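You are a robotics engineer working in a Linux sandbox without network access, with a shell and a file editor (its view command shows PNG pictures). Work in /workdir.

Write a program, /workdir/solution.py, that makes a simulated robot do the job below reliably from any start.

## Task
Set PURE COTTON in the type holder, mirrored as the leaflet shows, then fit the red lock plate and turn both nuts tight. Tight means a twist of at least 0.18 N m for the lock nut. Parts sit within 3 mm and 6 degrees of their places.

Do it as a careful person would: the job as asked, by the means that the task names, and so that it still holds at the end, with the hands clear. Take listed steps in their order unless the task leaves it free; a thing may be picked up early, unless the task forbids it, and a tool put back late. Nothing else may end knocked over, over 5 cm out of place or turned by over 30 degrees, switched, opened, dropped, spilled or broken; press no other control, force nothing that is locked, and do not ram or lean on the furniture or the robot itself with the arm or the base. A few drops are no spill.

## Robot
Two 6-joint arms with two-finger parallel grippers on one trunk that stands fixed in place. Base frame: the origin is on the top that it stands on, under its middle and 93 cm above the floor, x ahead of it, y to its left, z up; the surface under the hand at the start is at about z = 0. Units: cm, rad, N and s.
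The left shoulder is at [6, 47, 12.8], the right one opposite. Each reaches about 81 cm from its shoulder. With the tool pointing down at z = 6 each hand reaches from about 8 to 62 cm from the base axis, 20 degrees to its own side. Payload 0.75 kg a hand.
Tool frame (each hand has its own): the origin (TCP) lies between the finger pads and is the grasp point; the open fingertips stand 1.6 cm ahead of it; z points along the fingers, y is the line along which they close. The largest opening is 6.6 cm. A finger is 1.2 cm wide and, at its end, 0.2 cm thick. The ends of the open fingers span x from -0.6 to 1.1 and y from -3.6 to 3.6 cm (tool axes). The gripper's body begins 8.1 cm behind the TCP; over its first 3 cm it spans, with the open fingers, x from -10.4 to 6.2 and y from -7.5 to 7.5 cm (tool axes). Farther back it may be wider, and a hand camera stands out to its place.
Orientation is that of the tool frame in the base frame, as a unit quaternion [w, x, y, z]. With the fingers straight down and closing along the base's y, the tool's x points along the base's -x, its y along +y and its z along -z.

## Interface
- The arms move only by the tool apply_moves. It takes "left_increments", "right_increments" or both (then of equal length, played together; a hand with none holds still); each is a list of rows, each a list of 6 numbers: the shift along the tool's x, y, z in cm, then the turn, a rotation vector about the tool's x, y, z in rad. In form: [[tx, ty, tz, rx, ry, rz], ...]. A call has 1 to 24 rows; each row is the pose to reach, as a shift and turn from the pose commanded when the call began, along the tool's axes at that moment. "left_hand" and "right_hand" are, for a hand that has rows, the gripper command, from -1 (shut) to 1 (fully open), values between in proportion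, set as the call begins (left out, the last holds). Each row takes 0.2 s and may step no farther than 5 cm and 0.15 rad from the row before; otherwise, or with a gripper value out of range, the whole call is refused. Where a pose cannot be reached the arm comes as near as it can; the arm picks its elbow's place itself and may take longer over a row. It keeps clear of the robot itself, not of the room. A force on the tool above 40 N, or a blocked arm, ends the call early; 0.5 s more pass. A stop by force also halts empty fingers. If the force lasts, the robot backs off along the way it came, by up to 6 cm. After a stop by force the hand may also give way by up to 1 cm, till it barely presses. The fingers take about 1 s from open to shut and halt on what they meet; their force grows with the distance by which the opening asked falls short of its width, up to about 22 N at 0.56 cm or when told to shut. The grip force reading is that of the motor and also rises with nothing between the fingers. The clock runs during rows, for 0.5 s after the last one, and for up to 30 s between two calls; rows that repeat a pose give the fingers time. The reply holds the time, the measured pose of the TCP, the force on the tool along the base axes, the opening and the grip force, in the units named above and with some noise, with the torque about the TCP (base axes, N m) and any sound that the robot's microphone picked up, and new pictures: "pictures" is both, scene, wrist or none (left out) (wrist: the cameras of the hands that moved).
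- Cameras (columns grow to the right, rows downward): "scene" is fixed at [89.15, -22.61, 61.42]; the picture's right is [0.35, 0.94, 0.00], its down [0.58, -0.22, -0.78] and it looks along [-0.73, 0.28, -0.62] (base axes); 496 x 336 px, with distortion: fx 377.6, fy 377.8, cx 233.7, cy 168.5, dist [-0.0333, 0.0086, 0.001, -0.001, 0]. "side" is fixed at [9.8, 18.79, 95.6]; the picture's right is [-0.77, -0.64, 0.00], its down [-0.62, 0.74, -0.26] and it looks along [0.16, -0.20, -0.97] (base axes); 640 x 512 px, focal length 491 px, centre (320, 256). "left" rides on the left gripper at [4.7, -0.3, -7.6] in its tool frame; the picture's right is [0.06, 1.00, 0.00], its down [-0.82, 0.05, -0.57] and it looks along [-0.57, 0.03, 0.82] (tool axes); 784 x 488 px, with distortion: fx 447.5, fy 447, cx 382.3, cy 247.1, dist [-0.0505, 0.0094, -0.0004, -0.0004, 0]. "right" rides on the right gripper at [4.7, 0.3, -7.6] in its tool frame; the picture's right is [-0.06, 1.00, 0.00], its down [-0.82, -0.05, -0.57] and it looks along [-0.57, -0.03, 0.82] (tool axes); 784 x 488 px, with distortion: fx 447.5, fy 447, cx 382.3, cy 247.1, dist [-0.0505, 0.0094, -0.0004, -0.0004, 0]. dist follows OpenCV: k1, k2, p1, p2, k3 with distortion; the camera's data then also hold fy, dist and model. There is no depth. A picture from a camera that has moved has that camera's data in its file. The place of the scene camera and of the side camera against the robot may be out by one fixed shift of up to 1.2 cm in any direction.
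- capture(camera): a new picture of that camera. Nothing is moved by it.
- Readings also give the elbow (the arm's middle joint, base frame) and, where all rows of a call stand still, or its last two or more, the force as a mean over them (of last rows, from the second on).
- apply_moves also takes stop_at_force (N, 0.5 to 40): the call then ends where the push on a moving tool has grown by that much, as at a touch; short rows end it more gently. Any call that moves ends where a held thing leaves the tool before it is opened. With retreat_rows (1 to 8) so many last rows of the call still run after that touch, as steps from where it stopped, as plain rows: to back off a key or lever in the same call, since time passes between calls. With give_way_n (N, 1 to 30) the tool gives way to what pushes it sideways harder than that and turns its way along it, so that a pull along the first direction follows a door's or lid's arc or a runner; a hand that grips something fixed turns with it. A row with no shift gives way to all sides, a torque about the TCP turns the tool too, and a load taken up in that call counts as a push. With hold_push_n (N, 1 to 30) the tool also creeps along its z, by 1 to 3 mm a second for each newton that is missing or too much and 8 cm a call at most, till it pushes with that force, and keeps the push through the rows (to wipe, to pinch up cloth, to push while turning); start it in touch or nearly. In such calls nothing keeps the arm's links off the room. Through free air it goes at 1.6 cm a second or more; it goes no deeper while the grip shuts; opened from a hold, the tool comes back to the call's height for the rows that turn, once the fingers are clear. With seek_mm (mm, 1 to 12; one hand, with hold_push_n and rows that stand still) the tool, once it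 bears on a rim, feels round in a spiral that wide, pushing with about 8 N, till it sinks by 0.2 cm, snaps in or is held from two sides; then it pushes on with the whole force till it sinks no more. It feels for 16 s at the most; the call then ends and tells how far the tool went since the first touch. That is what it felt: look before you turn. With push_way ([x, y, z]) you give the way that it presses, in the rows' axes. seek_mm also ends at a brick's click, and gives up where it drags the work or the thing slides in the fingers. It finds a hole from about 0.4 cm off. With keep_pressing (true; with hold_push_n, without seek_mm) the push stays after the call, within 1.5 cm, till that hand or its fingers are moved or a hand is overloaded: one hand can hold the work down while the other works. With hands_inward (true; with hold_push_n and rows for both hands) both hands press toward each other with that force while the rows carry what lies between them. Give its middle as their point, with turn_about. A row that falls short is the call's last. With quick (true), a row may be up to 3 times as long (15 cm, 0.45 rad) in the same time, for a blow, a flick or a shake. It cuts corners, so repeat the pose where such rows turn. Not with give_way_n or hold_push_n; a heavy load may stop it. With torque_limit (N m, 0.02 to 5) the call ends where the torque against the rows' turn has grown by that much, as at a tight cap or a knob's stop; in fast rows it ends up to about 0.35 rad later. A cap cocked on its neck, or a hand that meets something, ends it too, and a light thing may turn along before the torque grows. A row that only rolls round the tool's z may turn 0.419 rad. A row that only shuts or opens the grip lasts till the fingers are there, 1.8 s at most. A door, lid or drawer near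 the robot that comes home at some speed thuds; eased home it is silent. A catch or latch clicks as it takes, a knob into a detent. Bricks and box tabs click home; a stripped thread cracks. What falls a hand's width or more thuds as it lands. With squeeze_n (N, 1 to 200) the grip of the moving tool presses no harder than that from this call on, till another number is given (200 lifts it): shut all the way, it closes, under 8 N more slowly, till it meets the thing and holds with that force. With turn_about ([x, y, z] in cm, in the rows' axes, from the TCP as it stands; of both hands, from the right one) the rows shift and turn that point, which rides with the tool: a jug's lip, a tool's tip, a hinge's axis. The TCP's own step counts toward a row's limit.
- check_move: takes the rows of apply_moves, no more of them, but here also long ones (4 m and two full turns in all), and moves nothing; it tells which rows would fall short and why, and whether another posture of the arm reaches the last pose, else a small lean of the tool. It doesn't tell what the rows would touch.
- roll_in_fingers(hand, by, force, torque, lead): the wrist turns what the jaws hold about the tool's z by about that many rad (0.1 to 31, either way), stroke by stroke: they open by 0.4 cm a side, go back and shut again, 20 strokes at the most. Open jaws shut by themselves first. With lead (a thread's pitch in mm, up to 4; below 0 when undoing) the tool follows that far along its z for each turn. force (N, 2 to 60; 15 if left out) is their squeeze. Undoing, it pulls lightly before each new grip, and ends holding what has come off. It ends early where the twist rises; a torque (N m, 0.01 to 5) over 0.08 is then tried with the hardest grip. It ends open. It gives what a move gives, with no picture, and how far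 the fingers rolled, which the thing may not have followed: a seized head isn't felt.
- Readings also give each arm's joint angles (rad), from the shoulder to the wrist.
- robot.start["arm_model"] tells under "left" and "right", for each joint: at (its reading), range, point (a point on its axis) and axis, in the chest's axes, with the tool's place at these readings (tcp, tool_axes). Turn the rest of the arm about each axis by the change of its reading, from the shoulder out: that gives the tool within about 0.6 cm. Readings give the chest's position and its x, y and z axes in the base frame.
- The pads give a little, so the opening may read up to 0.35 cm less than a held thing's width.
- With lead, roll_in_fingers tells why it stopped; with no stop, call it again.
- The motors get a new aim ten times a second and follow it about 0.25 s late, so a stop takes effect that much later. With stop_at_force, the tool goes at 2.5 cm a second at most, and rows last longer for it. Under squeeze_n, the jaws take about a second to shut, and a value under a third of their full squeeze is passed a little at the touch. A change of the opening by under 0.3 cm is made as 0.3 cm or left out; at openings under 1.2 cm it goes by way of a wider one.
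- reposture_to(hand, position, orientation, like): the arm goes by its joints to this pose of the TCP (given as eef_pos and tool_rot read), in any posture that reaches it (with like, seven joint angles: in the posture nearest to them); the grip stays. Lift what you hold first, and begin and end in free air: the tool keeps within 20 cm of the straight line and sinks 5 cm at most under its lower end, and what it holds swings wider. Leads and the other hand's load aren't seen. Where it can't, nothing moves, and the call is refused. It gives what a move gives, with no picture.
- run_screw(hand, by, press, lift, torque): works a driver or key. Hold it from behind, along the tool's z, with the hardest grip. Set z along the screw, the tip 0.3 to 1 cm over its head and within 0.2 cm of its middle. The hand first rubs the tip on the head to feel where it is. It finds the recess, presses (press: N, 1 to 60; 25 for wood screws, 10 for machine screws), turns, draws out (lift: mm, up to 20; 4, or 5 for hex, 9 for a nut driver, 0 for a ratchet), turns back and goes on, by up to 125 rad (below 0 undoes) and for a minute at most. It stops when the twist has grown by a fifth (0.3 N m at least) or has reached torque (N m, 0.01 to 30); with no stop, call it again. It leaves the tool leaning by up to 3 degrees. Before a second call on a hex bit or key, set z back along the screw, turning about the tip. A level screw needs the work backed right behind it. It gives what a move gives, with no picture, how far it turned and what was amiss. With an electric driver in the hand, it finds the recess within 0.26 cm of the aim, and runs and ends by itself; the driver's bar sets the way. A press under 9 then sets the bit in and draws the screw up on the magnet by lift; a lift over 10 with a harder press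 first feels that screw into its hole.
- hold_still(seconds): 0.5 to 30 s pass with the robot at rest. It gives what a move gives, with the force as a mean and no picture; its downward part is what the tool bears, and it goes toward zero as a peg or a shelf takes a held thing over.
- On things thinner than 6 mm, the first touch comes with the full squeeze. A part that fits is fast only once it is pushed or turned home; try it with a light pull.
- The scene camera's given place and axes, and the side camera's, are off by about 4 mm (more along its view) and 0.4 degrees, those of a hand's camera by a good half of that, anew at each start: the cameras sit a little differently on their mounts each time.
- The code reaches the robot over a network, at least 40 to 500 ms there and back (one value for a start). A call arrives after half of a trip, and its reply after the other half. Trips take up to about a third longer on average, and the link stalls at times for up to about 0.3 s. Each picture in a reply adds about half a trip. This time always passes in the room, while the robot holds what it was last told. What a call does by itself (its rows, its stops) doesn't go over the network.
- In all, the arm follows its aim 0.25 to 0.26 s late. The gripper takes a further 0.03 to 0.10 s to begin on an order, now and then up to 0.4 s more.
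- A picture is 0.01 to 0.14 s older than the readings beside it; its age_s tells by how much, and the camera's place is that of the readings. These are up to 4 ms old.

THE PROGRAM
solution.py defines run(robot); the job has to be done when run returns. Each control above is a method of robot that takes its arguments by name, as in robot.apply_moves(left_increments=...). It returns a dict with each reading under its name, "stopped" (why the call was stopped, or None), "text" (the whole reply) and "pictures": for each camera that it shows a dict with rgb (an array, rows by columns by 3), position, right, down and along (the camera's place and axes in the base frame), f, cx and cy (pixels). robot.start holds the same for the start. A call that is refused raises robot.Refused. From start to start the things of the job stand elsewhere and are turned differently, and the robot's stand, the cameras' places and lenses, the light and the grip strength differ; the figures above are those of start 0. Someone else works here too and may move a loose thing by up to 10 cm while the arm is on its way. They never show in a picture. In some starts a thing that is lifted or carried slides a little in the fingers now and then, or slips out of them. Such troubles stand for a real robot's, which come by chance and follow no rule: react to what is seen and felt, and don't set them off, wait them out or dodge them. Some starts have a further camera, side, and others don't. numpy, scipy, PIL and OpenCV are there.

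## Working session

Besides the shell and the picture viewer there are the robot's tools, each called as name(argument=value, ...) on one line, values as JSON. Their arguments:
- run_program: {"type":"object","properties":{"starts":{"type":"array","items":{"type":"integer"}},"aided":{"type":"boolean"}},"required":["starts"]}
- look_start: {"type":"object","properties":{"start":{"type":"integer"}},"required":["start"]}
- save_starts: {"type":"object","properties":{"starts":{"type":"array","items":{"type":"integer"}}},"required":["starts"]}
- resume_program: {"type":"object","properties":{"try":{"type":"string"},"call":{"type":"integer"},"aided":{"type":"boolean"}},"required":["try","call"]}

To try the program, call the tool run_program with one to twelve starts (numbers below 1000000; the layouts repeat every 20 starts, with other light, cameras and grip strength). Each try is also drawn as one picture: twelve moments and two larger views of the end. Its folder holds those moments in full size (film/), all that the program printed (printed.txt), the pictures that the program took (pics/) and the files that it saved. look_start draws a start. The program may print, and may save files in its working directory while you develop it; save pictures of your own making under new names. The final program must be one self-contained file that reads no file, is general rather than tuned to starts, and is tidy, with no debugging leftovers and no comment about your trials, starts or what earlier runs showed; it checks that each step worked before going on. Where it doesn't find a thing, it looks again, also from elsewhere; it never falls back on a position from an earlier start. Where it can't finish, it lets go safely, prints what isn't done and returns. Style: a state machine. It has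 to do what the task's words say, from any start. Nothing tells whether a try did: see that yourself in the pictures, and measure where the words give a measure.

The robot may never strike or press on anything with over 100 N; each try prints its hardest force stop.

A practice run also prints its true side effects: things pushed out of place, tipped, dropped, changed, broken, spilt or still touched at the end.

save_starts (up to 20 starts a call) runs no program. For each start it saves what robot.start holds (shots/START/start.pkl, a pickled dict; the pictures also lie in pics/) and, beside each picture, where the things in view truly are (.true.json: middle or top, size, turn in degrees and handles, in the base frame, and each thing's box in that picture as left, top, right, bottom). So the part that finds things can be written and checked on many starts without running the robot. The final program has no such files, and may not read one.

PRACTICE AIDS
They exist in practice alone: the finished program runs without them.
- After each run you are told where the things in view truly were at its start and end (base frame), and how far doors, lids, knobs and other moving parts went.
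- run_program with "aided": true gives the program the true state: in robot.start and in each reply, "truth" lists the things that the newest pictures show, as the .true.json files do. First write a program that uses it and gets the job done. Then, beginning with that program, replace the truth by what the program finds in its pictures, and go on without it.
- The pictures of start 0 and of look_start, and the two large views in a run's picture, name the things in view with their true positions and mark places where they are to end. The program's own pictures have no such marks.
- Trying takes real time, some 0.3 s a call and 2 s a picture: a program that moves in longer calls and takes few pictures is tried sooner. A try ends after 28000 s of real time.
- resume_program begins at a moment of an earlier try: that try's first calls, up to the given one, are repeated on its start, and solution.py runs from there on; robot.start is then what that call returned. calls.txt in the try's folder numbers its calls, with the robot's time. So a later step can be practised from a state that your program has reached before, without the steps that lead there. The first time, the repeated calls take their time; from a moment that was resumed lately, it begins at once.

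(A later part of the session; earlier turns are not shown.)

```bash
cd /workdir; cat src/a_geom.py src/b_shapes.py src/c_vision.py
```

```text
"""Set PURE COTTON in the type holder, fit the lock plate and tighten both nuts.

Lengths are in cm and angles in rad. A pose is a 4x4 matrix. The arms' readings are corrected by a
model that is fitted to pictures of the holder; every grasp and every fit is guided by the hand's camera.
"""
import collections
import itertools

import cv2
import numpy as np
from scipy.optimize import least_squares
from scipy.spatial.transform import Rotation

X, Y, Z = np.eye(3)
DEG = np.pi / 180


# ---------------------------------------------------------------- geometry

def rot(vector):
    return cv2.Rodrigues(np.asarray(vector, float))[0]


def rotvec(matrix):
    return Rotation.from_matrix(matrix).as_rotvec()


def pose(rotation=np.eye(3), position=(0, 0, 0)):
    """One pose, or an array of poses from arrays of rotations or positions."""
    out = np.zeros(np.broadcast_shapes(np.shape(rotation)[:-2], np.shape(position)[:-1]) + (4, 4))
    out[..., :3, :3], out[..., :3, 3], out[..., 3, 3] = rotation, position, 1
    return out


def shift(x, y, z):
    return pose(position=(x, y, z))


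def flat_pose(x, y, z, yaw):
    return pose(rot(Z * yaw), (x, y, z))


def inv(T):
    return np.linalg.inv(T)


def apply(T, points):
    return np.asarray(points, float) @ T[:3, :3].T + T[:3, 3]


def carry(poses, points):
    """The points as they stand at each of an array of poses."""
    return points @ np.swapaxes(poses[..., :3, :3], -1, -2) + poses[..., None, :3, 3]


def twist_to_pose(twist):
    return pose(rot(twist[3:]), twist[:3])


def pose_to_twist(T):
    return np.r_[T[:3, 3], rotvec(T[:3, :3])]


def yaw_of(T):
    return np.arctan2(T[1, 0], T[0, 0])


def tilt_of(T):
    return np.arccos(np.clip(T[2, 2], -1, 1))


def unit(vector):
    return vector / (np.linalg.norm(vector, axis=-1, keepdims=True) + 1e-12)


def norm(vector):
    return np.linalg.norm(vector, axis=-1)


def wrap(angle, period=2 * np.pi):
    return (angle + period / 2) % period - period / 2


def angle_between(a, b):
    return np.arccos(np.clip((unit(a) * unit(b)).sum(-1), -1, 1))


def turn_between(a, b):
    """The shortest rotation that takes direction a to direction b."""
    axis = np.cross(a, b)
    return rot(unit(axis) * np.arctan2(norm(axis), np.dot(a, b)))


def corners(low, high):
    return grid(*zip(low, high))


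def grid(*steps):
    return np.array(list(itertools.product(*steps)), float)


def box_distance(points, low, high):
    """Signed distance of points from an axis-aligned box."""
    d = np.maximum(np.asarray(low) - points, points - np.asarray(high))
    return norm(np.maximum(d, 0)) + np.minimum(d.max(-1), 0)


# ---------------------------------------------------------------- the parts and the hand

class Shape:
    """Edge points with their directions, solid boxes that hide them, and upright round posts."""

    def __init__(self, lines=(), boxes=(), rings=(), posts=(), cover=None, spacing=0.25):
        self.boxes, self.posts = list(boxes), list(posts)
        self.cover = self.boxes if cover is None else cover
        points, tangents = [np.zeros((0, 3))], [np.zeros((0, 3))]
        for a, b in lines:
            a, b = np.array(a, float), np.array(b, float)
            count = max(1, int(round(norm(b - a) / spacing)))
            points.append(a + np.outer((np.arange(count) + 0.7) / (count + 0.4), b - a))
            tangents.append(np.tile(unit(b - a), (count, 1)))
        for centre, radius, count in rings:
            angles = np.arange(count) * 2 * np.pi / count
            points.append(centre + radius * np.c_[np.cos(angles), np.sin(angles), 0 * angles])
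            tangents.append(np.c_[-np.sin(angles), np.cos(angles), 0 * angles])
        self.points, self.tangents = np.vstack(points), np.vstack(tangents)

    def outline(self, eye):
        points, tangents = [self.points], [self.tangents]
        for x, y, radius, low, high in self.posts:
            to_eye = (eye - (x, y, 0)) * (1, 1, 0)
            if norm(to_eye) > 1.3 * radius:
                angle = np.arccos(radius / norm(to_eye))
                for side in (-1, 1):
                    foot = (x, y, 0) + rot(Z * side * angle) @ unit(to_eye) * radius
                    points.append(foot + np.outer(np.linspace(low, high, 6), Z))
                    tangents.append(np.tile(Z, (6, 1)))
        return np.vstack(points), np.vstack(tangents)


def box_lines(low, high):
    points = corners(low, high)
    return [(a, b) for a, b in itertools.combinations(points, 2) if (a != b).sum() == 1]


def holder_shape(whole, wall=1.96, wall_back=-8.8, outer=4.49):
    """The holder with all its edges, or only with the crosswise ones, which tell its ends apart."""
    length, width = HOLDER_SIZE / 2
    lines = [((x, -outer, wall), (x, outer, wall)) for x in (wall_back, WALL_X)]
    lines += [((RAIL_END, -1.06, z), (RAIL_END, 1.06, z)) for z in (FLOOR, RAIL)]
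    boxes = [((-length, -width, 0), (length, width, FLOOR)), ((wall_back, -outer, 0), (WALL_X, outer, wall)),
             ((WALL_X, -1.06, 0), (RAIL_END, 1.06, RAIL)),
             ((WALL_X, 3.45, 0), (RAIL_END, outer, RAIL)), ((WALL_X, -outer, 0), (RAIL_END, -3.45, RAIL))]
    for s in (1, -1):
        lines += [((s * length, -width, z), (s * length, width, z)) for z in (0, FLOOR)]
        lines += [((-length, s * width, z), (length, s * width, z)) for z in (0, FLOOR)]
        lines += [((WALL_X, s * y, z), (RAIL_END, s * y, z))
                  for y, z in ((outer, RAIL), (3.455, RAIL), (1.06, RAIL), (3.41, FLOOR), (1.1, FLOOR))]
        lines += [((RAIL_END, s * y, FLOOR), (RAIL_END, s * y, RAIL)) for y in (3.45, 1.06)]
        lines += [((RAIL_END, s * 3.45, z), (RAIL_END, s * outer, z)) for z in (FLOOR, RAIL)]
        lines += [((WALL_X, s * 1.1, FLOOR), (WALL_X, s * 3.41, FLOOR))]
    lines = [(a, b) for a, b in lines if whole or a[0] == b[0]]
    return Shape(lines, boxes, posts=[(STUD_X, s * STUD_Y, 0.285, FLOOR + 0.5, 2.9) for s in (1, -1)], spacing=0.35)


def arc(x, y, half_width, half_height, first, last):
    angles = np.linspace(first, last, 25) * DEG
    return list(zip(x + half_width * np.cos(angles), y + half_height * np.sin(angles)))


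def glyph_picture(strokes, per_cm):
    """A type's face, 3 cm square with y running down the rows: 1 on the raised strokes, 0 elsewhere."""
    picture = np.zeros((300, 300), np.uint8)
    for line in strokes:
        line = np.array(line, float)
        side = unit(np.gradient(line, axis=0))[:, ::-1] * (0.145, -0.145)
        for quad in np.stack([line[:-1] + side[:-1], line[1:] + side[1:], line[1:] - side[1:], line[:-1] - side[:-1]], 1):
            cv2.fillConvexPoly(picture, np.int32(np.round(quad * 1600 + 149.5 * 16)), 1, cv2.LINE_8, 4)
    picture[:60] = picture[240:] = 0
    return cv2.resize(picture.astype(np.float32), (3 * per_cm,) * 2, interpolation=cv2.INTER_AREA)


class Kind:
    """What is known about one sort of part. Its frame lies in the middle of its foot.

    It looks the same after a turn by `period`. The fingers may close along any of `closings`, but only
    along the first `fitting` of them to put it in its place; their tips go `depth` beyond its middle.
    """

    def __init__(self, name, size, shape, hull, closings, fitting=1, depth=0., period=2 * np.pi):
        self.name, self.size, self.shape, self.hull = name, np.array(size), shape, hull
        self.closings, self.fitting, self.depth, self.period = closings, fitting, depth, period
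        self.middle = self.size * (0, 0, 0.5)
        self.turns = [pose(rot(Z * angle)) for angle in np.arange(0, 2 * np.pi - 0.01, period)]


def block_kind(size):
    """A type whose face has not been seen."""
    low, high = np.multiply(size, (-0.5, -0.5, 0)), np.multiply(size, (0.5, 0.5, 1))
    return Kind('type', size, Shape(box_lines(low, high), [(low, high)], spacing=0.2), corners(low, high), [X, Y, Z], 0)


def type_kind(name, width, strokes, period=2 * np.pi):
    low, high = (-width / 2, -TYPE_BODY / 2, 0), (width / 2, TYPE_BODY / 2, TYPE_SHOULDER)
    lines, hull = box_lines(low, high), [corners(low, high)]
    for contour in cv2.findContours(glyph_picture(strokes, 100).astype(np.uint8), cv2.RETR_LIST, cv2.CHAIN_APPROX_NONE)[0]:
        points = (cv2.approxPolyDP(contour, 1.5, True)[:, 0] - 149.5) / 100
        points = np.c_[points, np.full(len(points), TYPE_HEIGHT)]
        lines += [(a, b) for a, b in zip(points, np.roll(points, 1, 0)) if norm(a - b) > 0.1]
        hull.append(points)
    shape = Shape(lines, [(low, high)], spacing=0.2)
    kind = Kind(name, (width, TYPE_BODY, TYPE_HEIGHT), shape, np.vstack(hull), [Y, X, Z], period=period)
    kind.glyph = glyph_picture(strokes, 40)
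    return kind


def plate_kind(half_width=2.45, half_length=4.5, height=0.9, pad=2.75):
    box = (-half_width, -half_length, 0), (half_width, half_length, height)
    lines = box_lines(*box) + [((-pad, s * 1.25, 0.85), (-pad, s * 3.25, 0.85)) for s in (1, -1)]
    holes = [((PLATE_HOLE_X, s * STUD_Y, height), 0.36, 16) for s in (1, -1)]
    return Kind('lock plate', (2 * half_width, 2 * half_length, height), Shape(lines, [box], holes), corners(*box), [X], depth=0.1)


def nut_kind(radius=1.23, height=1.3):
    boxes = [((-x, -y, 0), (x, y, height - 0.05)) for x, y in arc(0, 0, radius, radius, 0, 90)[2::4]]
    rings = [((0, 0, height - 0.06), radius, 40), ((0, 0, 0.12), radius, 28), ((0, 0, height), 0.355, 16)]
    shape = Shape([], boxes, rings, [(0, 0, radius, 0.2, height - 0.2)])
    hull = np.array([(x, y, z) for x, y in arc(0, 0, radius, radius, 0, 360) for z in (0.04, height - 0.04)])
    closings = [rot(Z * angle * DEG) @ X for angle in range(0, 180, 20)]
    return Kind('lock nut', (2.5, 2.5, height), shape, hull, closings, len(closings), 0.25, 30 * DEG)


MAT_TOP, MAT_SIZE = 1.12, np.array([33., 46.])
TYPE_BODY, TYPE_SHOULDER, TYPE_HEIGHT, PLATE_HOLE_X = 2.2, 2.12, 2.3, 0.9

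# The holder's x runs from its end wall to its studs; heights count from its underside.
FLOOR, RAIL, WALL_X, RAIL_END, ROW_Y = 1.0, 1.9, -8.0, 3.32, 2.257
STUD_X, STUD_Y, STUD_TOP = 7.2, 2.8, 3.1
HOLDER_SIZE = np.array([17.76, 9.2])
HOLDER, HOLDER_ENDS = holder_shape(True), holder_shape(False)
PLATE, NUT, BLOCK = plate_kind(), nut_kind(), block_kind((2.05, 2.05, 2.15))

# The mirrored glyphs, as the middle lines of their strokes.
TYPES = {kind.name: kind for kind in [
    type_kind('diamond', 2.1, [[(-0.355 + d, 0.36 + d), (0.355 + d, -0.36 + d)] for d in (-0.255, -0.085, 0.085, 0.255)], np.pi),
    type_kind('E', 1.6, [[(0.5, -0.9), (0.5, 0.9)], [(-0.65, 0.75), (0.5, 0.75)], [(-0.52, 0), (0.5, 0)],
                         [(-0.65, -0.75), (0.5, -0.75)]]),
    type_kind('R', 1.8, [[(0.6, -0.9), (0.6, 0.9)], [(0.6, 0.75)] + arc(-0.22, 0.365, 0.385, 0.385, 90, 270) + [(0.6, -0.02)],
                         [(0.03, -0.05), (-0.68, -1.0)]]),
    type_kind('U', 2.0, [[(-0.69, 0.9)] + arc(0, -0.15, 0.69, 0.6, 180, 360) + [(0.69, 0.9)]]),
    type_kind('P', 1.7, [[(0.55, -0.9), (0.55, 0.9)], [(0.55, 0.75)] + arc(-0.13, 0.33, 0.42, 0.42, 90, 270) + [(0.55, -0.09)]]),
    type_kind('N', 1.9, [[(-0.65, -0.9), (-0.65, 0.9)], [(0.65, -0.9), (0.65, 0.9)], [(-0.63, -0.87), (0.63, 0.87)]], np.pi),
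    type_kind('O', 2.0, [arc(0, 0, 0.73, 0.75, -10, 190), arc(0, 0, 0.73, 0.75, 170, 370)], np.pi),
    type_kind('T', 1.7, [[(-0.7, 0.75), (0.7, 0.75)], [(0, -0.9), (0, 0.75)]]),
    type_kind('C', 1.8, [arc(-0.06, 0, 0.69, 0.75, -135, 135)])]}

# Each row from the holder's end wall toward the studs, and the side of the holder that it is on.
ROWS = [(['diamond', 'E', 'R', 'U', 'P', 'diamond'], 1), (list('NOTTOC'), -1)]

# In the tool frame. A finger's y is counted outward from its pad.
TIP = np.array([0.3, 0, 1.62])
CAMERA_MOUNT = {'left': twist_to_pose([4.7, -0.3, -7.6, -0.4902, -0.4608, 1.4595]),
                'right': twist_to_pose([4.7, 0.3, -7.6, -0.4685, -0.4977, 1.5744])}
FINGER_EDGES = np.array([[(0.88, 0.31, 1.38), (1.42, 1.43, -1.3)], [(0.55, 0, 1.63), (-0.05, 0, 1.57)],
                         [(-0.34, 0.04, 1.05), (-2.12, 0.52, -4)]])
FINGER_SOLIDS = [np.array([(0.85, 0, 1.65), (0.85, 0.25, 1.6), (-0.22, 0, 1.6), (1.88, 2.35, -3.5), (1.9, 0.25, -3.5),
                           (-2.3, 0.55, -4.6), (-2.3, 3, -4.6), (1.5, 0.4, -5.5)]),
                 corners((0, 0.7, -6), (2.2, 3.7, -4.05))]
# Points on the fingers, and on the side of the hand's body that faces the work.
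FINGER_POINTS = np.array([np.add(tip, t * np.subtract(root, tip)) for t in (0, 0.1, 0.22, 0.4, 0.6, 0.8, 1) for tip, root in [
    ((0.85, 0, 1.62), (1.9, 0.25, -3.5)), ((0.85, 0.25, 1.62), (1.9, 2.35, -3.5)),
    ((-0.25, 0, 1.62), (-2.1, 0.5, -3.5)), ((-0.25, 0.25, 1.62), (-2.1, 2.5, -3.5))]])
BODY_POINTS = np.vstack([grid((-2.2, 0, 2.2), (-5.5, -2.8, 2.8, 5.5), [-4.2]), grid((-2, 2), np.linspace(-7.5, 7.5, 7), [-7.1]),
                         grid((4.4, 6.4), (-1.5, 1.5), [-7]), grid((-10.4,), (-2.5, 0, 2.5), (-9.5, -13)),
                         grid((-7.6,), (-2.5, 0, 2.5), [-8.7]), grid((-4.8,), (-2.5, 0, 2.5), [-7.9]),
                         grid((-4, 4), (-4, 4), (-12, -20))])


def on_fingers(points, gap):
    """Points of one finger as they stand on both at this opening."""
    return [(np.asarray(points) + (0, gap / 2, 0)) * (1, side, 1) for side in (1, -1)]


# ---------------------------------------------------------------- pictures and edge fitting

class View:
    """One undistorted picture. `pose` is the camera's (axes: right, down, along) in the base frame."""

    def __init__(self, picture):
        self.K = np.array([[picture['f'], 0, picture['cx']], [0, picture.get('fy', picture['f']), picture['cy']], [0, 0, 1.]])
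        self.focal = np.array([self.K[0, 0], self.K[1, 1]])
        self.rgb = cv2.undistort(np.ascontiguousarray(picture['rgb']), self.K, np.array(picture.get('dist', np.zeros(5)), float))
        self.size = np.array(self.rgb.shape[1::-1])
        u, _, vt = np.linalg.svd(np.c_[picture['right'], picture['down'], picture['along']])
        self.pose = pose(u @ vt, picture['position'])
        self.tone = np.sqrt(self.rgb.astype(np.float32) + 12)
        self.clear = np.zeros(self.rgb.shape[:2], bool)
        self.clear[4:-4, 4:-4] = True
        self._strength = None
        self.sort_colours()

    def sort_colours(self):
        """Masks of the green mat, of brass and of the red plate; the mat sets the white balance."""
        r, g, b = cv2.split(cv2.GaussianBlur(self.rgb.astype(np.float32), (0, 0), 0.8) + 4)
        green = (g > 1.1 * r) & (g > 1.03 * b)
        if green.sum() > 2000:
            r, b = r * 0.72 / np.median(r[green] / g[green]), b * 0.78 / np.median(b[green] / g[green])
        self.grey = (r + g + b) / 3
        self.yellow = (1 - b / np.minimum(r, g)) * (r > 0.85 * g) * (g > 0.5 * r)
        self.green = (g > 1.19 * r) & (g > 1.08 * b)
        self.brass = self.yellow > 0.36
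        self.red = (r > 1.9 * g) & (r > 1.9 * b)

    def pixels(self, in_camera):
        return in_camera[..., :2] / np.maximum(in_camera[..., 2:], 0.3) * self.focal + self.K[:2, 2]

    def project(self, points):
        return self.pixels(apply(inv(self.pose), points))

    def on_plane(self, pixels, z):
        rays = (np.atleast_2d(pixels) - self.K[:2, 2]) / self.focal
        rays = np.c_[rays, np.ones(len(rays))] @ self.pose[:3, :3].T
        return self.pose[:3, 3] + rays * ((z - self.pose[2, 3]) / np.minimum(rays[:, 2:], -1e-3))

    def sample(self, image, pixels):
        grid = np.asarray(pixels, np.float32).reshape(-1, pixels.shape[-2], 2)
        out = cv2.remap(image, grid, None, cv2.INTER_LINEAR, borderMode=cv2.BORDER_REPLICATE)
        return out.reshape(pixels.shape[:-1] + image.shape[2:])

    def sees(self, pixels):
        at = np.clip(np.round(pixels), 0, self.size - 1).astype(int)
        return self.clear[at[..., 1], at[..., 0]]

    def scale(self, point):
        """Pixels per cm at a point."""
        return self.focal[0] / max(apply(inv(self.pose), point)[2], 1)

    def shadow(self, points, margin=0):
        """The part of the picture that a convex thing with these corners fills, widened by some pixels."""
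        mask = np.zeros(self.clear.shape, np.uint8)
        hull = cv2.convexHull(np.round(np.clip(self.project(points), -5000, 5000)).astype(np.int32))
        cv2.fillConvexPoly(mask, hull, 1)
        if margin >= 1:
            cv2.polylines(mask, [hull], True, 1, 2 * int(margin))
        return mask > 0

    def rectify(self, image, T, xs, ys):
        """The image as it lies on the xy plane of T (rows go with y), and where that plane is in sight."""
        pixels = self.project(apply(T, np.stack(np.meshgrid(xs, ys, [0.]), -1)[:, :, 0]))
        return self.sample(image.astype(np.float32), pixels), self.sees(pixels)

    def edge_maps(self):
        """Half-size maps of how much like an edge each spot is, for eight directions of the edge's normal."""
        if self._strength is None:
            small = cv2.pyrDown(self.tone)
            gx, gy = cv2.Sobel(small, cv2.CV_32F, 1, 0) / 8, cv2.Sobel(small, cv2.CV_32F, 0, 1) / 8
            maps = []
            for angle in np.arange(8) * np.pi / 8:
                c, s = np.float32(np.cos(angle)), np.float32(np.sin(angle))
                g = np.maximum(norm(gx * c + gy * s) - 0.7 * norm(gy * c - gx * s), 0)
                maps.append(cv2.GaussianBlur(cv2.dilate(g / (g + 0.35), np.ones((2, 2))), (0, 0), 1.2))
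            self._strength = np.array(maps)
        return self._strength

    def find_edges(self, pixels, normals, reach):
        """Offset along each normal to the likeliest edge within reach, and that edge's strength."""
        steps = np.arange(-reach - 1.5, reach + 1.51, 0.5)
        line = pixels[:, None] + steps[:, None] * normals[:, None]
        side = np.c_[-normals[:, 1], normals[:, 0]][:, None]
        profile = sum(self.sample(self.tone, line + k * side) for k in (-1.5, 0, 1.5)) / 3
        slope = norm(profile[:, 4:] - profile[:, :-4])
        steps = steps[3:-3]
        before, here, after = slope[:, :-2], slope[:, 1:-1], slope[:, 2:]
        peaks = here * ((here >= after) & (here > before))
        best = (np.sqrt(peaks) * np.exp(-0.5 * (steps / (0.8 * reach)) ** 2)).argmax(1)
        at = np.arange(len(best)), best
        fine = 0.25 * (before[at] - after[at]) / np.minimum(before[at] - 2 * here[at] + after[at], -1e-6)
        return steps[best] + np.clip(fine, -0.5, 0.5), peaks[at]


class Body:
    """A shape at a pose, with how far (shift and turn along its own axes) a fit may move it.

    The pose is in the base frame, or in the camera's frame if the body is held.
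    """

    def __init__(self, shape, T, spread=None, held=False):
        self.shape, self.pose, self.held = shape, T.copy(), held
        self.spread = np.maximum(np.zeros(6) if spread is None else spread, 1e-5)
        self.score, self.count, self.error = 0., 0, np.zeros(6)

    def in_camera(self, camera):
        return self.pose if self.held else inv(camera) @ self.pose


def blocked(eye, points, boxes):
    rays = points - eye
    rays = np.where(abs(rays) < 1e-9, 1e-9, rays)
    out = np.zeros(len(points), bool)
    for low, high in boxes:
        a, b = (np.add(low, 0.015) - eye) / rays, (np.subtract(high, 0.015) - eye) / rays
        out |= np.maximum(np.minimum(a, b).max(1), 0) < np.minimum(np.maximum(a, b).min(1), 1)
    return out


def visible_edges(view, camera, body, others):
    """The body's edge points that the camera can see: own coordinates, pixels and picture normals."""
    T = body.in_camera(camera)
    eye = inv(T)[:3, 3]
    points, tangents = body.shape.outline(eye)
    seen = apply(T, points)
    pixels = view.pixels(seen)
    along = view.pixels(seen + 0.01 * tangents @ T[:3, :3].T) - pixels
    good = (seen[:, 2] > 2) & view.sees(pixels) & (norm(along) * seen[:, 2] > 0.002 * view.focal[0])
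    good &= ~blocked(eye, points, body.shape.boxes)
    for other in others:
        if other is not body and good.any():
            back = inv(other.in_camera(camera))
            good[good] = ~blocked(back[:3, 3], apply(back, seen[good]), other.shape.cover)
    along = unit(along[good])
    return points[good], pixels[good], np.c_[along[:, 1], -along[:, 0]]


def fit(view, bodies, reaches=(6, 4, 3, 2), cover=(), doubt=None, start=None):
    """Move the bodies so that their edges lie on the picture's; sets each one's pose, score and error.

    With `doubt`, the covariance of the view's pose, the camera moves too, beginning at `start`.
    Returns the camera's pose and the information matrix of that pose which the picture gave.
    """
    camera = view.pose if start is None else start
    prior = np.diag(np.concatenate([np.full(6, 1e-5)] + [b.spread for b in bodies]) ** -2.)
    if doubt is not None:
        prior[:6, :6] = np.linalg.inv(doubt)
    moved = np.r_[pose_to_twist(inv(view.pose) @ camera), np.zeros(6 * len(bodies))]
    info = np.zeros_like(prior)
    everything = list(bodies) + list(cover)
    for reach in reaches:
        matches = []
        for body in bodies:
            points, pixels, normals = visible_edges(view, camera, body, everything)
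            body.count = len(points)
            offset, strength = view.find_edges(pixels, normals, reach) if len(points) else (np.zeros(0), np.zeros(0))
            weight = np.clip((strength - 0.2) / 0.5, 0, 1)
            matches.append((points, pixels + offset[:, None] * normals, normals, weight))
        for _ in range(3):
            info[:] = 0
            pull = np.zeros(len(prior))
            for k, (body, (points, targets, normals, weight)) in enumerate(zip(bodies, matches)):
                T = body.in_camera(camera)
                seen = apply(T, points)
                miss = ((view.pixels(seen) - targets) * normals).sum(1)
                slope = normals * view.focal / seen[:, 2:]
                slope = np.c_[slope, -(slope * seen[:, :2]).sum(1) / seen[:, 2]]
                own = slope @ T[:3, :3]
                J = np.c_[-slope, -np.cross(seen, slope), own, np.cross(points, own)]
                if body.held:
                    J[:, :6] = 0
                scale = max(0.6, reach / 4)
                w = weight / (1 + (miss / scale) ** 2) / (3 * scale) ** 2
                at = np.r_[:6, 6 * k + 6:6 * k + 12]
                info[np.ix_(at, at)] += J.T @ (J * w[:, None])
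                pull[at] += J.T @ (w * miss)
                body.score = float((weight * np.exp(-0.5 * (miss / 1.1) ** 2)).sum() / max(len(points), 8))
            step = -np.linalg.solve(info + prior, pull + prior @ moved)
            moved += step
            camera = camera @ twist_to_pose(step[:6])
            for k, body in enumerate(bodies):
                body.pose = body.pose @ twist_to_pose(step[6 * k + 6:6 * k + 12])
    covariance = np.linalg.inv(info + prior)
    for k, body in enumerate(bodies):
        body.error = np.sqrt(np.diag(covariance))[6 * k + 6:6 * k + 12]
    return camera, np.linalg.inv(covariance[:6, :6]) - prior[:6, :6]


def best_shifts(view, pixels, normals, reach, rolls=(0,), keep=3):
    """The rolls (about the picture's centre) and shifts that put most of these edge points on edges."""
    maps = view.edge_maps()
    steps = np.arange(-(reach // 3), reach // 3 + 1) * 3.
    grid = np.stack(np.meshgrid(steps, steps), -1).reshape(-1, 2)
    found = []
    for roll in rolls:
        turn = rot(Z * roll)[:2, :2]
        bins = np.round((np.arctan2(normals[:, 1], normals[:, 0]) + roll) / (np.pi / 8)).astype(int) % 8
        moved = (pixels - view.K[:2, 2]) @ turn.T + view.K[:2, 2] + grid[:, None]
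        at = np.clip(np.round(moved / 2), 0, np.array(maps.shape[:0:-1]) - 1).astype(int)
        score = np.where(view.sees(moved), maps[bins, at[..., 1], at[..., 0]], 0.15).mean(1)
        table = score.reshape(len(steps), -1).astype(np.float32)
        for i in np.flatnonzero(table == cv2.dilate(table, np.ones((3, 3)))):
            found.append((score[i], roll, grid[i]))
    return sorted(found, key=lambda f: -f[0])[:keep]


def camera_guesses(view, bodies, reach, rolls=(0,), keep=3, cover=()):
    """Camera poses, turned a little from the view's, under which the bodies' edges meet the picture's."""
    edges = [visible_edges(view, view.pose, body, list(bodies) + list(cover)) for body in bodies]
    pixels, normals = np.vstack([e[1] for e in edges]), np.vstack([e[2] for e in edges])
    if len(pixels) < 8:
        return [view.pose]
    every = max(1, len(pixels) // 200)
    middle = pixels.mean(0) - view.K[:2, 2]
    out = []
    for _, roll, by in best_shifts(view, pixels[::every], normals[::every], reach, rolls, keep):
        rolled = rot(Z * roll)[:2, :2] @ middle
        turn = turn_between(unit(np.r_[rolled / view.focal, 1]), unit(np.r_[(rolled + by) / view.focal, 1]))
        out.append(view.pose @ pose((turn @ rot(Z * roll)).T))
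    return out
```

```bash
cd /workdir; cat src/d_find.py src/f_bench.py
```

```text
# ---------------------------------------------------------------- finding things in pictures

class Part:
    """A loose part. It is not `sure` while only a patch of its colour has been seen."""

    def __init__(self, kind, T, sure=True, distance=0.):
        self.kind, self.pose, self.sure, self.distance = kind, T, sure, distance

    @property
    def centre(self):
        return apply(self.pose, self.kind.middle)

    @property
    def hull(self):
        return apply(self.pose, self.kind.hull)

    @property
    def upright(self):
        return self.sure and self.kind.fitting > 0 and tilt_of(self.pose) < 6 * DEG


GROUND = np.arange(0, 70, 0.25), np.arange(-42, 42, 0.25)
GROUND_POINTS = np.stack(np.meshgrid(*GROUND, [0.]), -1)[:, :, 0]


def beyond_mat(mat, points):
    """How far points lie outside the mat's edge; negative on the mat."""
    return box_distance(apply(inv(mat), points)[..., :2], -MAT_SIZE / 2, MAT_SIZE / 2)


def best_rectangle(evidence, size, yaws, z):
    """The rectangle on the ground with most evidence inside and least around it: (score, pose)."""
    steps = np.arange(-int(2 * norm(size)) - 6, int(2 * norm(size)) + 7) / 4
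    spots = np.stack(np.meshgrid(steps, steps), -1)
    best = -1, None
    for yaw in yaws:
        outside = box_distance(spots @ rot(Z * yaw)[:2, :2], -size / 2, size / 2)
        kernel = np.clip(-4 * outside, -1, 1) * (outside < 1.5)
        score = cv2.filter2D(evidence.astype(np.float32), -1, kernel / abs(kernel).sum(), borderType=cv2.BORDER_CONSTANT)
        at = np.unravel_index(score.argmax(), score.shape)
        if score[at] > best[0]:
            best = score[at], flat_pose(*GROUND_POINTS[at][:2], z, yaw)
    return best


def find_mat(views):
    green, seen = np.moveaxis([view.rectify(view.green, shift(0, 0, MAT_TOP), *GROUND) for view in views], 1, 0)
    share = (green * seen).sum(0) / np.maximum(seen.sum(0), 1)
    evidence = (np.minimum(3 * share, 1.5) - 0.5) * seen.any(0)
    score, mat = best_rectangle(evidence, MAT_SIZE, np.arange(-12, 13) * DEG, 0)
    return mat if score > 0.25 else None


def find_holder(view, mat):
    """The holder's rough pose, which may be half a turn out, as the grey rectangle on the mat."""
    evidence = np.where(view.green, -1., np.where(view.brass | view.red, 0.4, 1))
    evidence, seen = view.rectify(evidence, shift(0, 0, MAT_TOP + FLOOR), *GROUND)
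    on_mat = np.clip(-beyond_mat(mat, GROUND_POINTS) / 2, 0, 1)
    evidence = np.where(evidence > 0, evidence * on_mat, 2 * evidence) * seen
    score, holder = best_rectangle(evidence, HOLDER_SIZE + 0.6, np.arange(0, 180, 3) * DEG, MAT_TOP)
    return holder if score > 0.3 else None


class Glyphs:
    """Every type's face in every turn, to be matched with pictures of a plane at ten pixels a cm."""
    HALF = 13

    def __init__(self):
        steps = np.arange(-self.HALF, self.HALF + 1) / 10
        spots = np.stack(np.meshgrid(steps, steps), -1)
        self.entries = [(kind, yaw) for kind in TYPES.values() for yaw in np.arange(0, kind.period - 0.01, 7.5 * DEG)]
        masks, faces = [], []
        for kind, yaw in self.entries:
            own = spots @ rot(Z * yaw)[:2, :2]
            mask = (abs(own) < kind.size[:2] / 2 - 0.05).all(-1)
            face = cv2.remap(cv2.GaussianBlur(kind.glyph, (0, 0), 2.5), np.float32(own * 40 + 59.5), None, cv2.INTER_LINEAR)
            masks.append(mask.ravel() / np.sqrt(mask.sum()))
            faces.append(unit(((face - face[mask].mean()) * mask).ravel()))
        self.masks, self.faces = np.float32(masks).T, np.float32(faces).T

    def read(self, view, plane, half_extent):
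        """Faces that lie in the plane this near to its origin, best first: (score, kind, the type's pose)."""
        xs, ys = (np.arange(-count, count + 1) / 10 for count in np.int32(np.multiply(half_extent, 10)) + self.HALF)
        grey = cv2.GaussianBlur(view.grey, (0, 0), view.scale(plane[:3, 3]) / 30)
        (grey, seen), (brass, _) = (view.rectify(image, plane, xs, ys) for image in (grey, view.yellow > 0.2))
        whole = cv2.erode(np.uint8(seen), cv2.getStructuringElement(cv2.MORPH_ELLIPSE, (19, 19))) > 0
        spots = np.argwhere(((cv2.blur(brass, (13, 13)) > 0.85) & whole)[self.HALF:-self.HALF, self.HALF:-self.HALF])
        if not len(spots):
            return []
        windows = np.lib.stride_tricks.sliding_window_view(grey - grey.mean(), (2 * self.HALF + 1,) * 2)
        patches = windows[spots[:, 0], spots[:, 1]].reshape(len(spots), -1)
        contrast = patches ** 2 @ np.float32(self.masks > 0) - (patches @ self.masks) ** 2
        scores = patches @ self.faces / np.sqrt(np.maximum(contrast, 0) + 3000)
        best, found = scores.max(1), []
        while best.max() > 0.55:
            at = best.argmax()
            kind, yaw = self.entries[scores[at].argmax()]
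            row, column = spots[at] + self.HALF
            found.append((best[at], kind, plane @ flat_pose(xs[column], ys[row], -TYPE_HEIGHT, yaw)))
            best[norm(spots - spots[at]) < 15] = 0
        return found


GLYPHS = Glyphs()
ON_LEVEL = np.array([0.4, 0.4, 0.1, 0.01, 0.01, 0.12])


def fitted(view, kind, T, spread=ON_LEVEL, reaches=(6, 4, 3, 2), cover=()):
    body = Body(kind.shape, T, spread)
    fit(view, [body], reaches, cover)
    return body


def filled(view, kind, T):
    """How much of the part's silhouette has its colour; nothing if too little of it is in sight."""
    shadow = view.shadow(apply(T, kind.hull))
    seen = shadow & view.clear
    return (view.red if kind is PLATE else view.yellow > 0.25)[seen].mean() if seen.sum() > 0.75 * shadow.sum() else 0


def patches_of(view, mask):
    """The mask's connected patches that could be parts: (own mask, middle pixel, area in square cm)."""
    mask = cv2.morphologyEx(np.uint8(mask & view.clear), cv2.MORPH_OPEN, np.ones((3, 3)))
    count, labels, stats, middles = cv2.connectedComponentsWithStats(mask)
    for k in range(1, count):
        area = stats[k, cv2.CC_STAT_AREA] / view.scale(view.on_plane(middles[k], MAT_TOP + 1)[0]) ** 2
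        if 2 < area < 90 and stats[k, cv2.CC_STAT_AREA] > 150:
            patch = labels == k
            if ((view.yellow > 0.6) | view.red)[patch].mean() > 0.2:
                yield patch, middles[k], area


def resting_point(view, pixel, mat, height):
    """The point that a pixel shows, taking it to be this high over the mat or the table."""
    point = view.on_plane(pixel, MAT_TOP + height)[0]
    return point if beyond_mat(mat, point) < 0 else view.on_plane(pixel, height)[0]


def within_bounds(mat, point):
    own = apply(inv(mat), point)[:2]
    return (own > -MAT_SIZE / 2 - (12, 8)).all() and (own < MAT_SIZE / 2 + (3, 12)).all()


def find_types(view, mat, patch):
    footprint = view.on_plane(np.argwhere(patch)[::5, ::-1], MAT_TOP + TYPE_HEIGHT)
    low, high = footprint.min(0), footprint.max(0)
    for _, kind, T in GLYPHS.read(view, shift(*(low + high) / 2), np.clip((high - low)[:2] / 2 - 0.4, 0.2, 6)):
        if beyond_mat(mat, T[:3, 3]) < 0.3:
            alike = {'diamond': (0, 90), 'O': range(0, 180, 15)}.get(kind.name, [0])
            body = max((fitted(view, kind, T @ pose(rot(Z * turn * DEG)), reaches=(3, 2, 2)) for turn in alike), key=lambda b: b.score)
            if body.score > 0.5 and filled(view, kind, body.pose) > 0.85:
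                yield Part(kind, body.pose)


def find_flat(view, mat, kind, patch, middle):
    """The nut or the plate if that, lying flat, is what the patch shows."""
    point = resting_point(view, middle, mat, kind.middle[2])
    starts = [shift(*point - kind.middle)]
    if kind is PLATE:
        _, sides, angle = cv2.minAreaRect(np.float32(view.on_plane(np.argwhere(patch)[::3, ::-1], point[2])[:, :2]))
        yaw = angle * DEG + (sides[0] > sides[1]) * np.pi / 2
        starts = [starts[0] @ pose(rot(Z * (yaw + turn))) for turn in (0, np.pi)]
    spread = ON_LEVEL * (1, 1, 1, 1, 1, kind is PLATE)
    body = max((fitted(view, kind, T, spread, (10, 6, 3, 2)) for T in starts), key=lambda b: b.score)
    shadow = view.shadow(apply(body.pose, kind.hull)) & view.clear
    if body.score > 0.5 and filled(view, kind, body.pose) > 0.85 and (shadow & patch).sum() > 0.8 * (shadow | patch).sum():
        return Part(kind, body.pose)


def uncovered(view, parts):
    """The pixels that none of these parts fills."""
    free = np.ones(view.clear.shape, bool)
    for part in parts:
        free &= ~view.shadow(part.hull, 1 + 0.22 * view.scale(part.centre))
    return free


def find_parts(view, mat, known):
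    """The parts in the picture besides the known ones; what does not lie as usual comes back unsure."""
    def patches(mask):
        return [p for p in patches_of(view, mask) if within_bounds(mat, view.on_plane(p[1], 1.1)[0])]

    free = uncovered(view, known)
    found = [part for patch, _, _ in patches(view.brass & free) for part in find_types(view, mat, patch)]
    for kind, vague, mask, least in ((NUT, BLOCK, view.brass & uncovered(view, found), 2.5), (PLATE, PLATE, view.red, 10)):
        for patch, middle, area in patches(mask & free):
            if area > least:
                rough = shift(*resting_point(view, middle, mat, vague.middle[2]) - vague.middle)
                found.append(find_flat(view, mat, kind, patch, middle) or Part(vague, rough, sure=False))
    for part in found:
        part.distance = norm(part.centre - view.pose[:3, 3])
    return found


class Outline:
    """How far a patch reaches in each direction of a picture, and where nothing cuts it off."""
    WAYS = np.array(arc(0, 0, 1, 1, 0, 360)[:-1])

    def __init__(self, view, patch, free):
        points = np.argwhere(patch)[:, ::-1]
        along = points @ self.WAYS.T
        beyond = np.clip(np.int32(points[along.argmax(0)] + 4 * self.WAYS), 0, view.size - 1)
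        self.view, self.reach, self.middle = view, along.max(0) + 0.3, points.mean(0)
        self.whole = (free & view.clear)[beyond[:, 1], beyond[:, 0]]

    def miss(self, points, slip=(0, 0)):
        """By how many cm the silhouette of the points (or of arrays of them) reaches farther than this."""
        reach = ((self.view.project(points) + slip) @ self.WAYS.T).max(-2)
        return (reach - self.reach) * self.whole / self.view.scale(points.reshape(-1, 3).mean(0))


def outline_at(view, point, colour, known):
    """The outline of the patch of that colour that is nearest to a point, if there is one near it."""
    free = uncovered(view, known)
    aim = view.project(point)
    patch, middle, _ = min(patches_of(view, colour & free), key=lambda p: norm(p[1] - aim), default=(None, aim + 1e4, 0))
    return Outline(view, patch, free) if norm(middle - aim) < 2.5 * view.scale(point) else None


def meeting_point(outlines):
    """The point nearest to the lines of sight through the outlines' middles."""
    eyes = np.array([o.view.pose[:3, 3] for o in outlines])
    rays = unit(np.array([o.view.on_plane(o.middle, 0)[0] for o in outlines]) - eyes)
    across = np.eye(3) - rays[:, :, None] * rays[:, None]
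    return np.linalg.lstsq(across.sum(0), np.einsum('nij,nj->i', across, eyes), rcond=None)[0]


def fit_outlines(kind, outlines):
    """The part that best fills the outlines, and its mean miss in cm. A block's size is fitted too."""
    centre, hull = meeting_point(outlines), kind.hull - kind.middle
    starts = pose(Rotation.random(1500, random_state=1).as_matrix(), centre)
    cost = sum(o.miss(carry(starts, hull)).var(-1) for o in outlines)

    def misses(x, start):
        points = apply(start @ twist_to_pose(x[:6]), hull * (1 + x[6:9] * (kind is BLOCK)))
        slips = x[9:].reshape(-1, 2)
        return np.concatenate([o.miss(points, slip) / 0.05 for o, slip in zip(outlines, slips)] + [x[6:9] / 0.06, x[9:] / 2])

    results = [(least_squares(misses, np.zeros(9 + 2 * len(outlines)), args=(start,), loss='soft_l1', diff_step=None,
                              x_scale='jac', max_nfev=25), start) for start in starts[np.argsort(cost)[:8]]]
    result, start = min(results, key=lambda r: r[0].cost)
    if kind is BLOCK:
        kind = block_kind(kind.size * (1 + result.x[6:9]))
    miss = 0.05 * abs(result.fun[:24 * len(outlines)]).sum() / max(sum(o.whole.sum() for o in outlines), 1)
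    return Part(kind, start @ twist_to_pose(result.x[:6]) @ shift(*-kind.middle)), miss


def levelled(part, within=9 * DEG):
    """The part with the axis that is nearly upright made quite upright, if it has one."""
    axes = np.vstack([part.pose[:3, :3].T, -part.pose[:3, :3].T])
    up = axes[axes[:, 2].argmax()]
    if up[2] > np.cos(within):
        part.pose = pose(turn_between(up, Z) @ part.pose[:3, :3], part.centre) @ shift(*-part.kind.middle)
    return part


def read_block(block, views, outward):
    """The type that a block is, if a view shows its face.

    Else it stays a block, whose face is taken to be on the side that was seen worst.
    """
    faces, guesses = [], []
    for k, sign in itertools.product(range(3), (1, -1)):
        normal, along = sign * np.eye(3)[k], np.eye(3)[k - 1]
        size = np.roll(block.kind.size, 1 - k)[[0, 2, 1]]
        plane = block.pose @ pose(np.c_[along, np.cross(normal, along), normal], block.kind.middle + normal * size[2] / 2)
        slants = [angle_between(plane[:3, 2], view.pose[:3, 3] - plane[:3, 3]) for view in views]
        likely = (min(slants) > 68 * DEG) + 0.5 * (plane[2, 2] > -0.8) + 0.2 * plane[:3, 2] @ outward
        guesses.append((likely, Part(block_kind(size), plane @ shift(0, 0, -size[2]))))
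        for view, slant in zip(views, slants):
            for score, kind, T in GLYPHS.read(view, plane @ shift(0, 0, 0.08), (0.4, 0.4))[:1] if slant < 72 * DEG else []:
                askew = wrap(yaw_of(inv(plane) @ T), np.pi / 2)
                if score > 0.68 and abs(askew) < 17 * DEG:
                    faces.append((score, Part(kind, T @ pose(rot(-Z * askew)))))
    return max(faces or guesses, key=lambda option: option[0])[1]


def identify(vague, outlines, outward):
    """What part, lying in any way, these outlines from different sides show; None if it is none."""
    part, miss = min((fit_outlines(kind, outlines) for kind in ([PLATE] if vague is PLATE else [BLOCK, NUT])), key=lambda r: r[1])
    views = [o.view for o in outlines]
    if miss > 0.11:
        return None
    if part.kind in (NUT, PLATE):
        flips = [pose(rot(axis * np.pi), part.kind.middle) @ shift(*-part.kind.middle) for axis in (0 * X, X, Y, Z)]
        options = [part.pose @ flip for flip in flips if (part.pose @ flip)[2, 2] >= 0]
        spread = np.array([0.2, 0.2, 0.2, 0.03, 0.03, 0.03])
        part.pose = max(options, key=lambda T: sum(fitted(view, part.kind, T, spread).score for view in views))
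        return levelled(part)
    return read_block(levelled(part), views, outward) if 1.35 < part.kind.size.min() < part.kind.size.max() < 2.65 else None


def searched(view, part, spread, reach, cover):
    """The best fit of a part that may have been shifted over its level by some pixels."""
    bodies = []
    for camera in [view.pose] + camera_guesses(view, [Body(part.kind.shape, part.pose)], reach, cover=cover):
        moved = apply(view.pose @ inv(camera), part.centre)
        start = shift(*view.on_plane(view.project(moved), part.centre[2])[0] - part.centre) @ part.pose
        bodies.append(fitted(view, part.kind, start, spread, cover=cover))
    return max(bodies, key=lambda body: body.score)


# ---------------------------------------------------------------- what lies where

class Place:
    """Where a part belongs, in the holder's frame, and the places that have to be filled before it.

    The part begins to be guided `entry` above its `spot` and is let go `depth` above it. `play` is how it
    may sit there, `tolerance` how far off it may be seen to be (shift and turn).
    """

    def __init__(self, kind, spot, after, entry, depth, play, tolerance):
        self.kind, self.spot, self.after, self.entry, self.depth = kind, spot, list(after), entry, depth
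        self.play, self.tolerance = np.array(play), np.array(tolerance)
        self.filled = self.tight = False


def list_places():
    types = []
    for names, side in ROWS:
        x, row = WALL_X, []
        for kind in map(TYPES.get, names):
            row.append(Place(kind, shift(x + kind.size[0] / 2, side * ROW_Y, FLOOR), row, RAIL - FLOOR, 0.05,
                             (0.06, 0.04, 0.02, 0.003, 0.003, 0.025), (0.3, 0.2, 0.3, 0.1, 0.1, 0.1)))
            x += kind.size[0]
        types += row
    plate = Place(PLATE, shift(STUD_X - PLATE_HOLE_X, 0, FLOOR), types, STUD_TOP - FLOOR, 1.2,
                  (0.04, 0.04, 0.02, 0.003, 0.003, 0.01), (0.3, 0.3, 0.25, 0.06, 0.08, 0.08))
    top = FLOOR + PLATE.size[2]
    nuts = [Place(NUT, shift(STUD_X, side * STUD_Y, top), [plate], STUD_TOP - top, 0.7,
                  (0.04, 0.04, 0.3, 0.01, 0.01, 0), (0.3, 0.3, 1., 0.15, 0.15, 7)) for side in (1, -1)]
    return types + [plate] + nuts


class Terrain:
    """Heights of everything on the table, for keeping the hand clear of it."""
    CELL, LOW, COUNT = 0.25, np.array([-20., -70.]), np.array([440, 560])

    def __init__(self, mat, solids):
        spots = np.stack(np.meshgrid(*(low + self.CELL * np.arange(count) for low, count in zip(self.LOW, self.COUNT)), [0.]), -1)[:, :, 0]
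        x, y, _ = np.moveaxis(apply(inv(mat), spots), -1, 0)
        far, left, right = x - MAT_SIZE[0] / 2, y - MAT_SIZE[1] / 2, -y - MAT_SIZE[1] / 2
        self.height = np.float32(np.maximum.reduce([
            MAT_TOP * (beyond_mat(mat, spots) < 0),
            np.clip(2 * (far - 3.6), 0, 40),                    # the leaflet
            10.5 * (left > 2.2) * (far > -11),                  # the stack of paper
            3.6 * (right > 4.8), 6.6 * (right > 6.4),           # the tools beside the mat
            6 * (norm(spots) < 5), 99 * (norm(spots) < 2.5)]))  # the robot's trunk
        for points in solids:
            mask = np.zeros(self.height.shape, np.uint8)
            cv2.fillConvexPoly(mask, cv2.convexHull(np.int32(np.round((points[:, :2] - self.LOW) / self.CELL * 16))), 1, cv2.LINE_8, 4)
            np.maximum(self.height, mask * np.float32(points[:, 2].max()), out=self.height)
        self._widened = {}

    def over(self, points, margin):
        """How high points are over the highest thing within a margin of them."""
        if margin not in self._widened:
            size = 2 * int(margin / self.CELL) + 1
            self._widened[margin] = cv2.dilate(self.height, cv2.getStructuringElement(cv2.MORPH_ELLIPSE, (size, size)))
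        at = np.clip(np.round((points[..., :2] - self.LOW) / self.CELL), 0, self.COUNT - 1).astype(int)
        return points[..., 2] - self._widened[margin][at[..., 1], at[..., 0]]

    def hand_fits(self, tools, gaps, fingers=FINGER_POINTS):
        """Whether the hand has room at these poses, to work between things."""
        fingers = np.vstack([points for gap in gaps for points in on_fingers(fingers, gap)])
        return (self.over(carry(tools, BODY_POINTS), 1).min(-1) > 0.8) & (self.over(carry(tools, fingers), 0.25).min(-1) > 0.1)

    def headroom(self, tools, gap, load=None):
        """How high the hand and its load pass over things."""
        points = np.vstack([BODY_POINTS, *on_fingers(FINGER_POINTS, gap)] + ([load.hull] if load else []))
        return self.over(carry(tools, points), 1.5).min(-1)


class Bench:
    """The mat, the holder with its places, and the loose parts."""

    def __init__(self, mat, calibration):
        self.mat, self.calibration = mat, calibration
        self.places, self.parts, self.foreign = list_places(), [], []
        self.holder_known = False

    @property
    def holder(self):
        return self.calibration.holder()

    def set_parts(self, holder=None):
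        holder = self.holder if holder is None else holder
        return [Part(place.kind, holder @ place.spot) for place in self.places if place.filled]

    def open_places(self):
        return [place for place in self.places if not place.filled and all(other.filled for other in place.after)]

    def unfill(self, place, part):
        """Count a place's part, and those that come after it, as loose parts that lie on the holder."""
        for other in self.places:
            if other.filled and place in other.after and other.kind is not NUT:
                other.filled = False
                self.add(Part(other.kind, self.holder @ other.spot))
        place.filled = False
        self.add(part)

    def on_holder(self, part):
        return box_distance(apply(inv(self.holder), part.centre)[:2], -HOLDER_SIZE / 2, HOLDER_SIZE / 2) < 0.6

    def outward(self, point):
        """The direction in which a point lies from the mat, or from its middle if it is well on it."""
        own = apply(inv(self.mat), point)[:2]
        beyond = own - np.clip(own, 2 - MAT_SIZE / 2, MAT_SIZE / 2 - 2)
        return self.mat[:3, :2] @ unit(beyond if beyond.any() else own)

    def add(self, part):
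        """Take in a part in the stead of whatever was thought to lie there; any good picture overrules it."""
        part.distance = np.inf
        part.sure &= part.kind.fitting > 0 or tilt_of(part.pose) > 0.2 or beyond_mat(self.mat, part.centre) > 0
        self.parts = [other for other in self.parts if norm(other.centre - part.centre) > 1.3] + [part]

    def doubt(self, part):
        part.kind, part.sure = PLATE if part.kind is PLATE else BLOCK, False

    def forget(self):
        """Let new pictures overrule all that is known of the loose parts."""
        self.parts, self.foreign = [part for part in self.parts if part.sure], []
        for part in self.parts:
            part.distance = np.inf

    def terrain(self, without=None):
        solids = [part.hull for part in self.parts + self.foreign + self.set_parts() if part is not without]
        if self.holder_known:
            studs = [((STUD_X - 0.4, y - 0.4, 0), (STUD_X + 0.4, y + 0.4, STUD_TOP)) for y in (STUD_Y, -STUD_Y)]
            solids += [apply(self.holder, corners(*box)) for box in HOLDER.boxes + studs]
        return Terrain(self.mat, solids)

    def observe(self, view):
        """Bring the list of loose parts up to date with a picture."""
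        known = self.set_parts()
        seen = find_parts(view, self.mat, known)
        free = uncovered(view, known) & view.clear
        for part in seen:
            if self.on_holder(part):
                self.doubt(part)

        def same(old, new):
            apart = norm(view.project(old.centre) - view.project(new.centre)) / view.scale(old.centre)
            return (old.kind is PLATE) == (new.kind is PLATE) and apart < (5 if old.kind is PLATE else 1.7)

        seen = [new for new in seen if new.sure or not any(same(old, new) for old in self.foreign)]
        for old in list(self.parts):
            matches = [new for new in seen if same(old, new)]
            if any(new.sure > old.sure or (new.sure == old.sure and new.distance < old.distance + 2) for new in matches):
                self.parts.remove(old)
            elif matches:
                seen = [new for new in seen if new not in matches]
            elif view.sees(view.project(old.hull)).all():
                shadow = view.shadow(old.hull)
                if free[shadow].all() and (view.brass | view.red)[shadow].mean() < 0.15:
                    self.parts.remove(old)
        self.parts += seen

    def confirm(self, view, expected):
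        """The part that was expected, with its pose as a close picture has it; None if it isn't there."""
        part = min(self.parts, key=lambda part: norm(part.centre - expected.centre), default=None)
        if part is None or part.kind is not expected.kind or not part.sure or norm(part.centre - expected.centre) > 2:
            return None
        up = abs(part.pose[2, :3])
        spread = np.r_[0.4 - 0.27 * up, 0.01 + 0.1 * up * (part.kind is not NUT) + 0.05 * (up.max() < 0.99)]
        cover = [Body(HOLDER, self.holder)] + [Body(other.kind.shape, other.pose) for other in self.parts + self.set_parts() if other is not part]
        body = searched(view, part, spread, 24, cover)
        if body.score < 0.45:
            self.doubt(part)
            return None
        part.pose = body.pose
        return part
```

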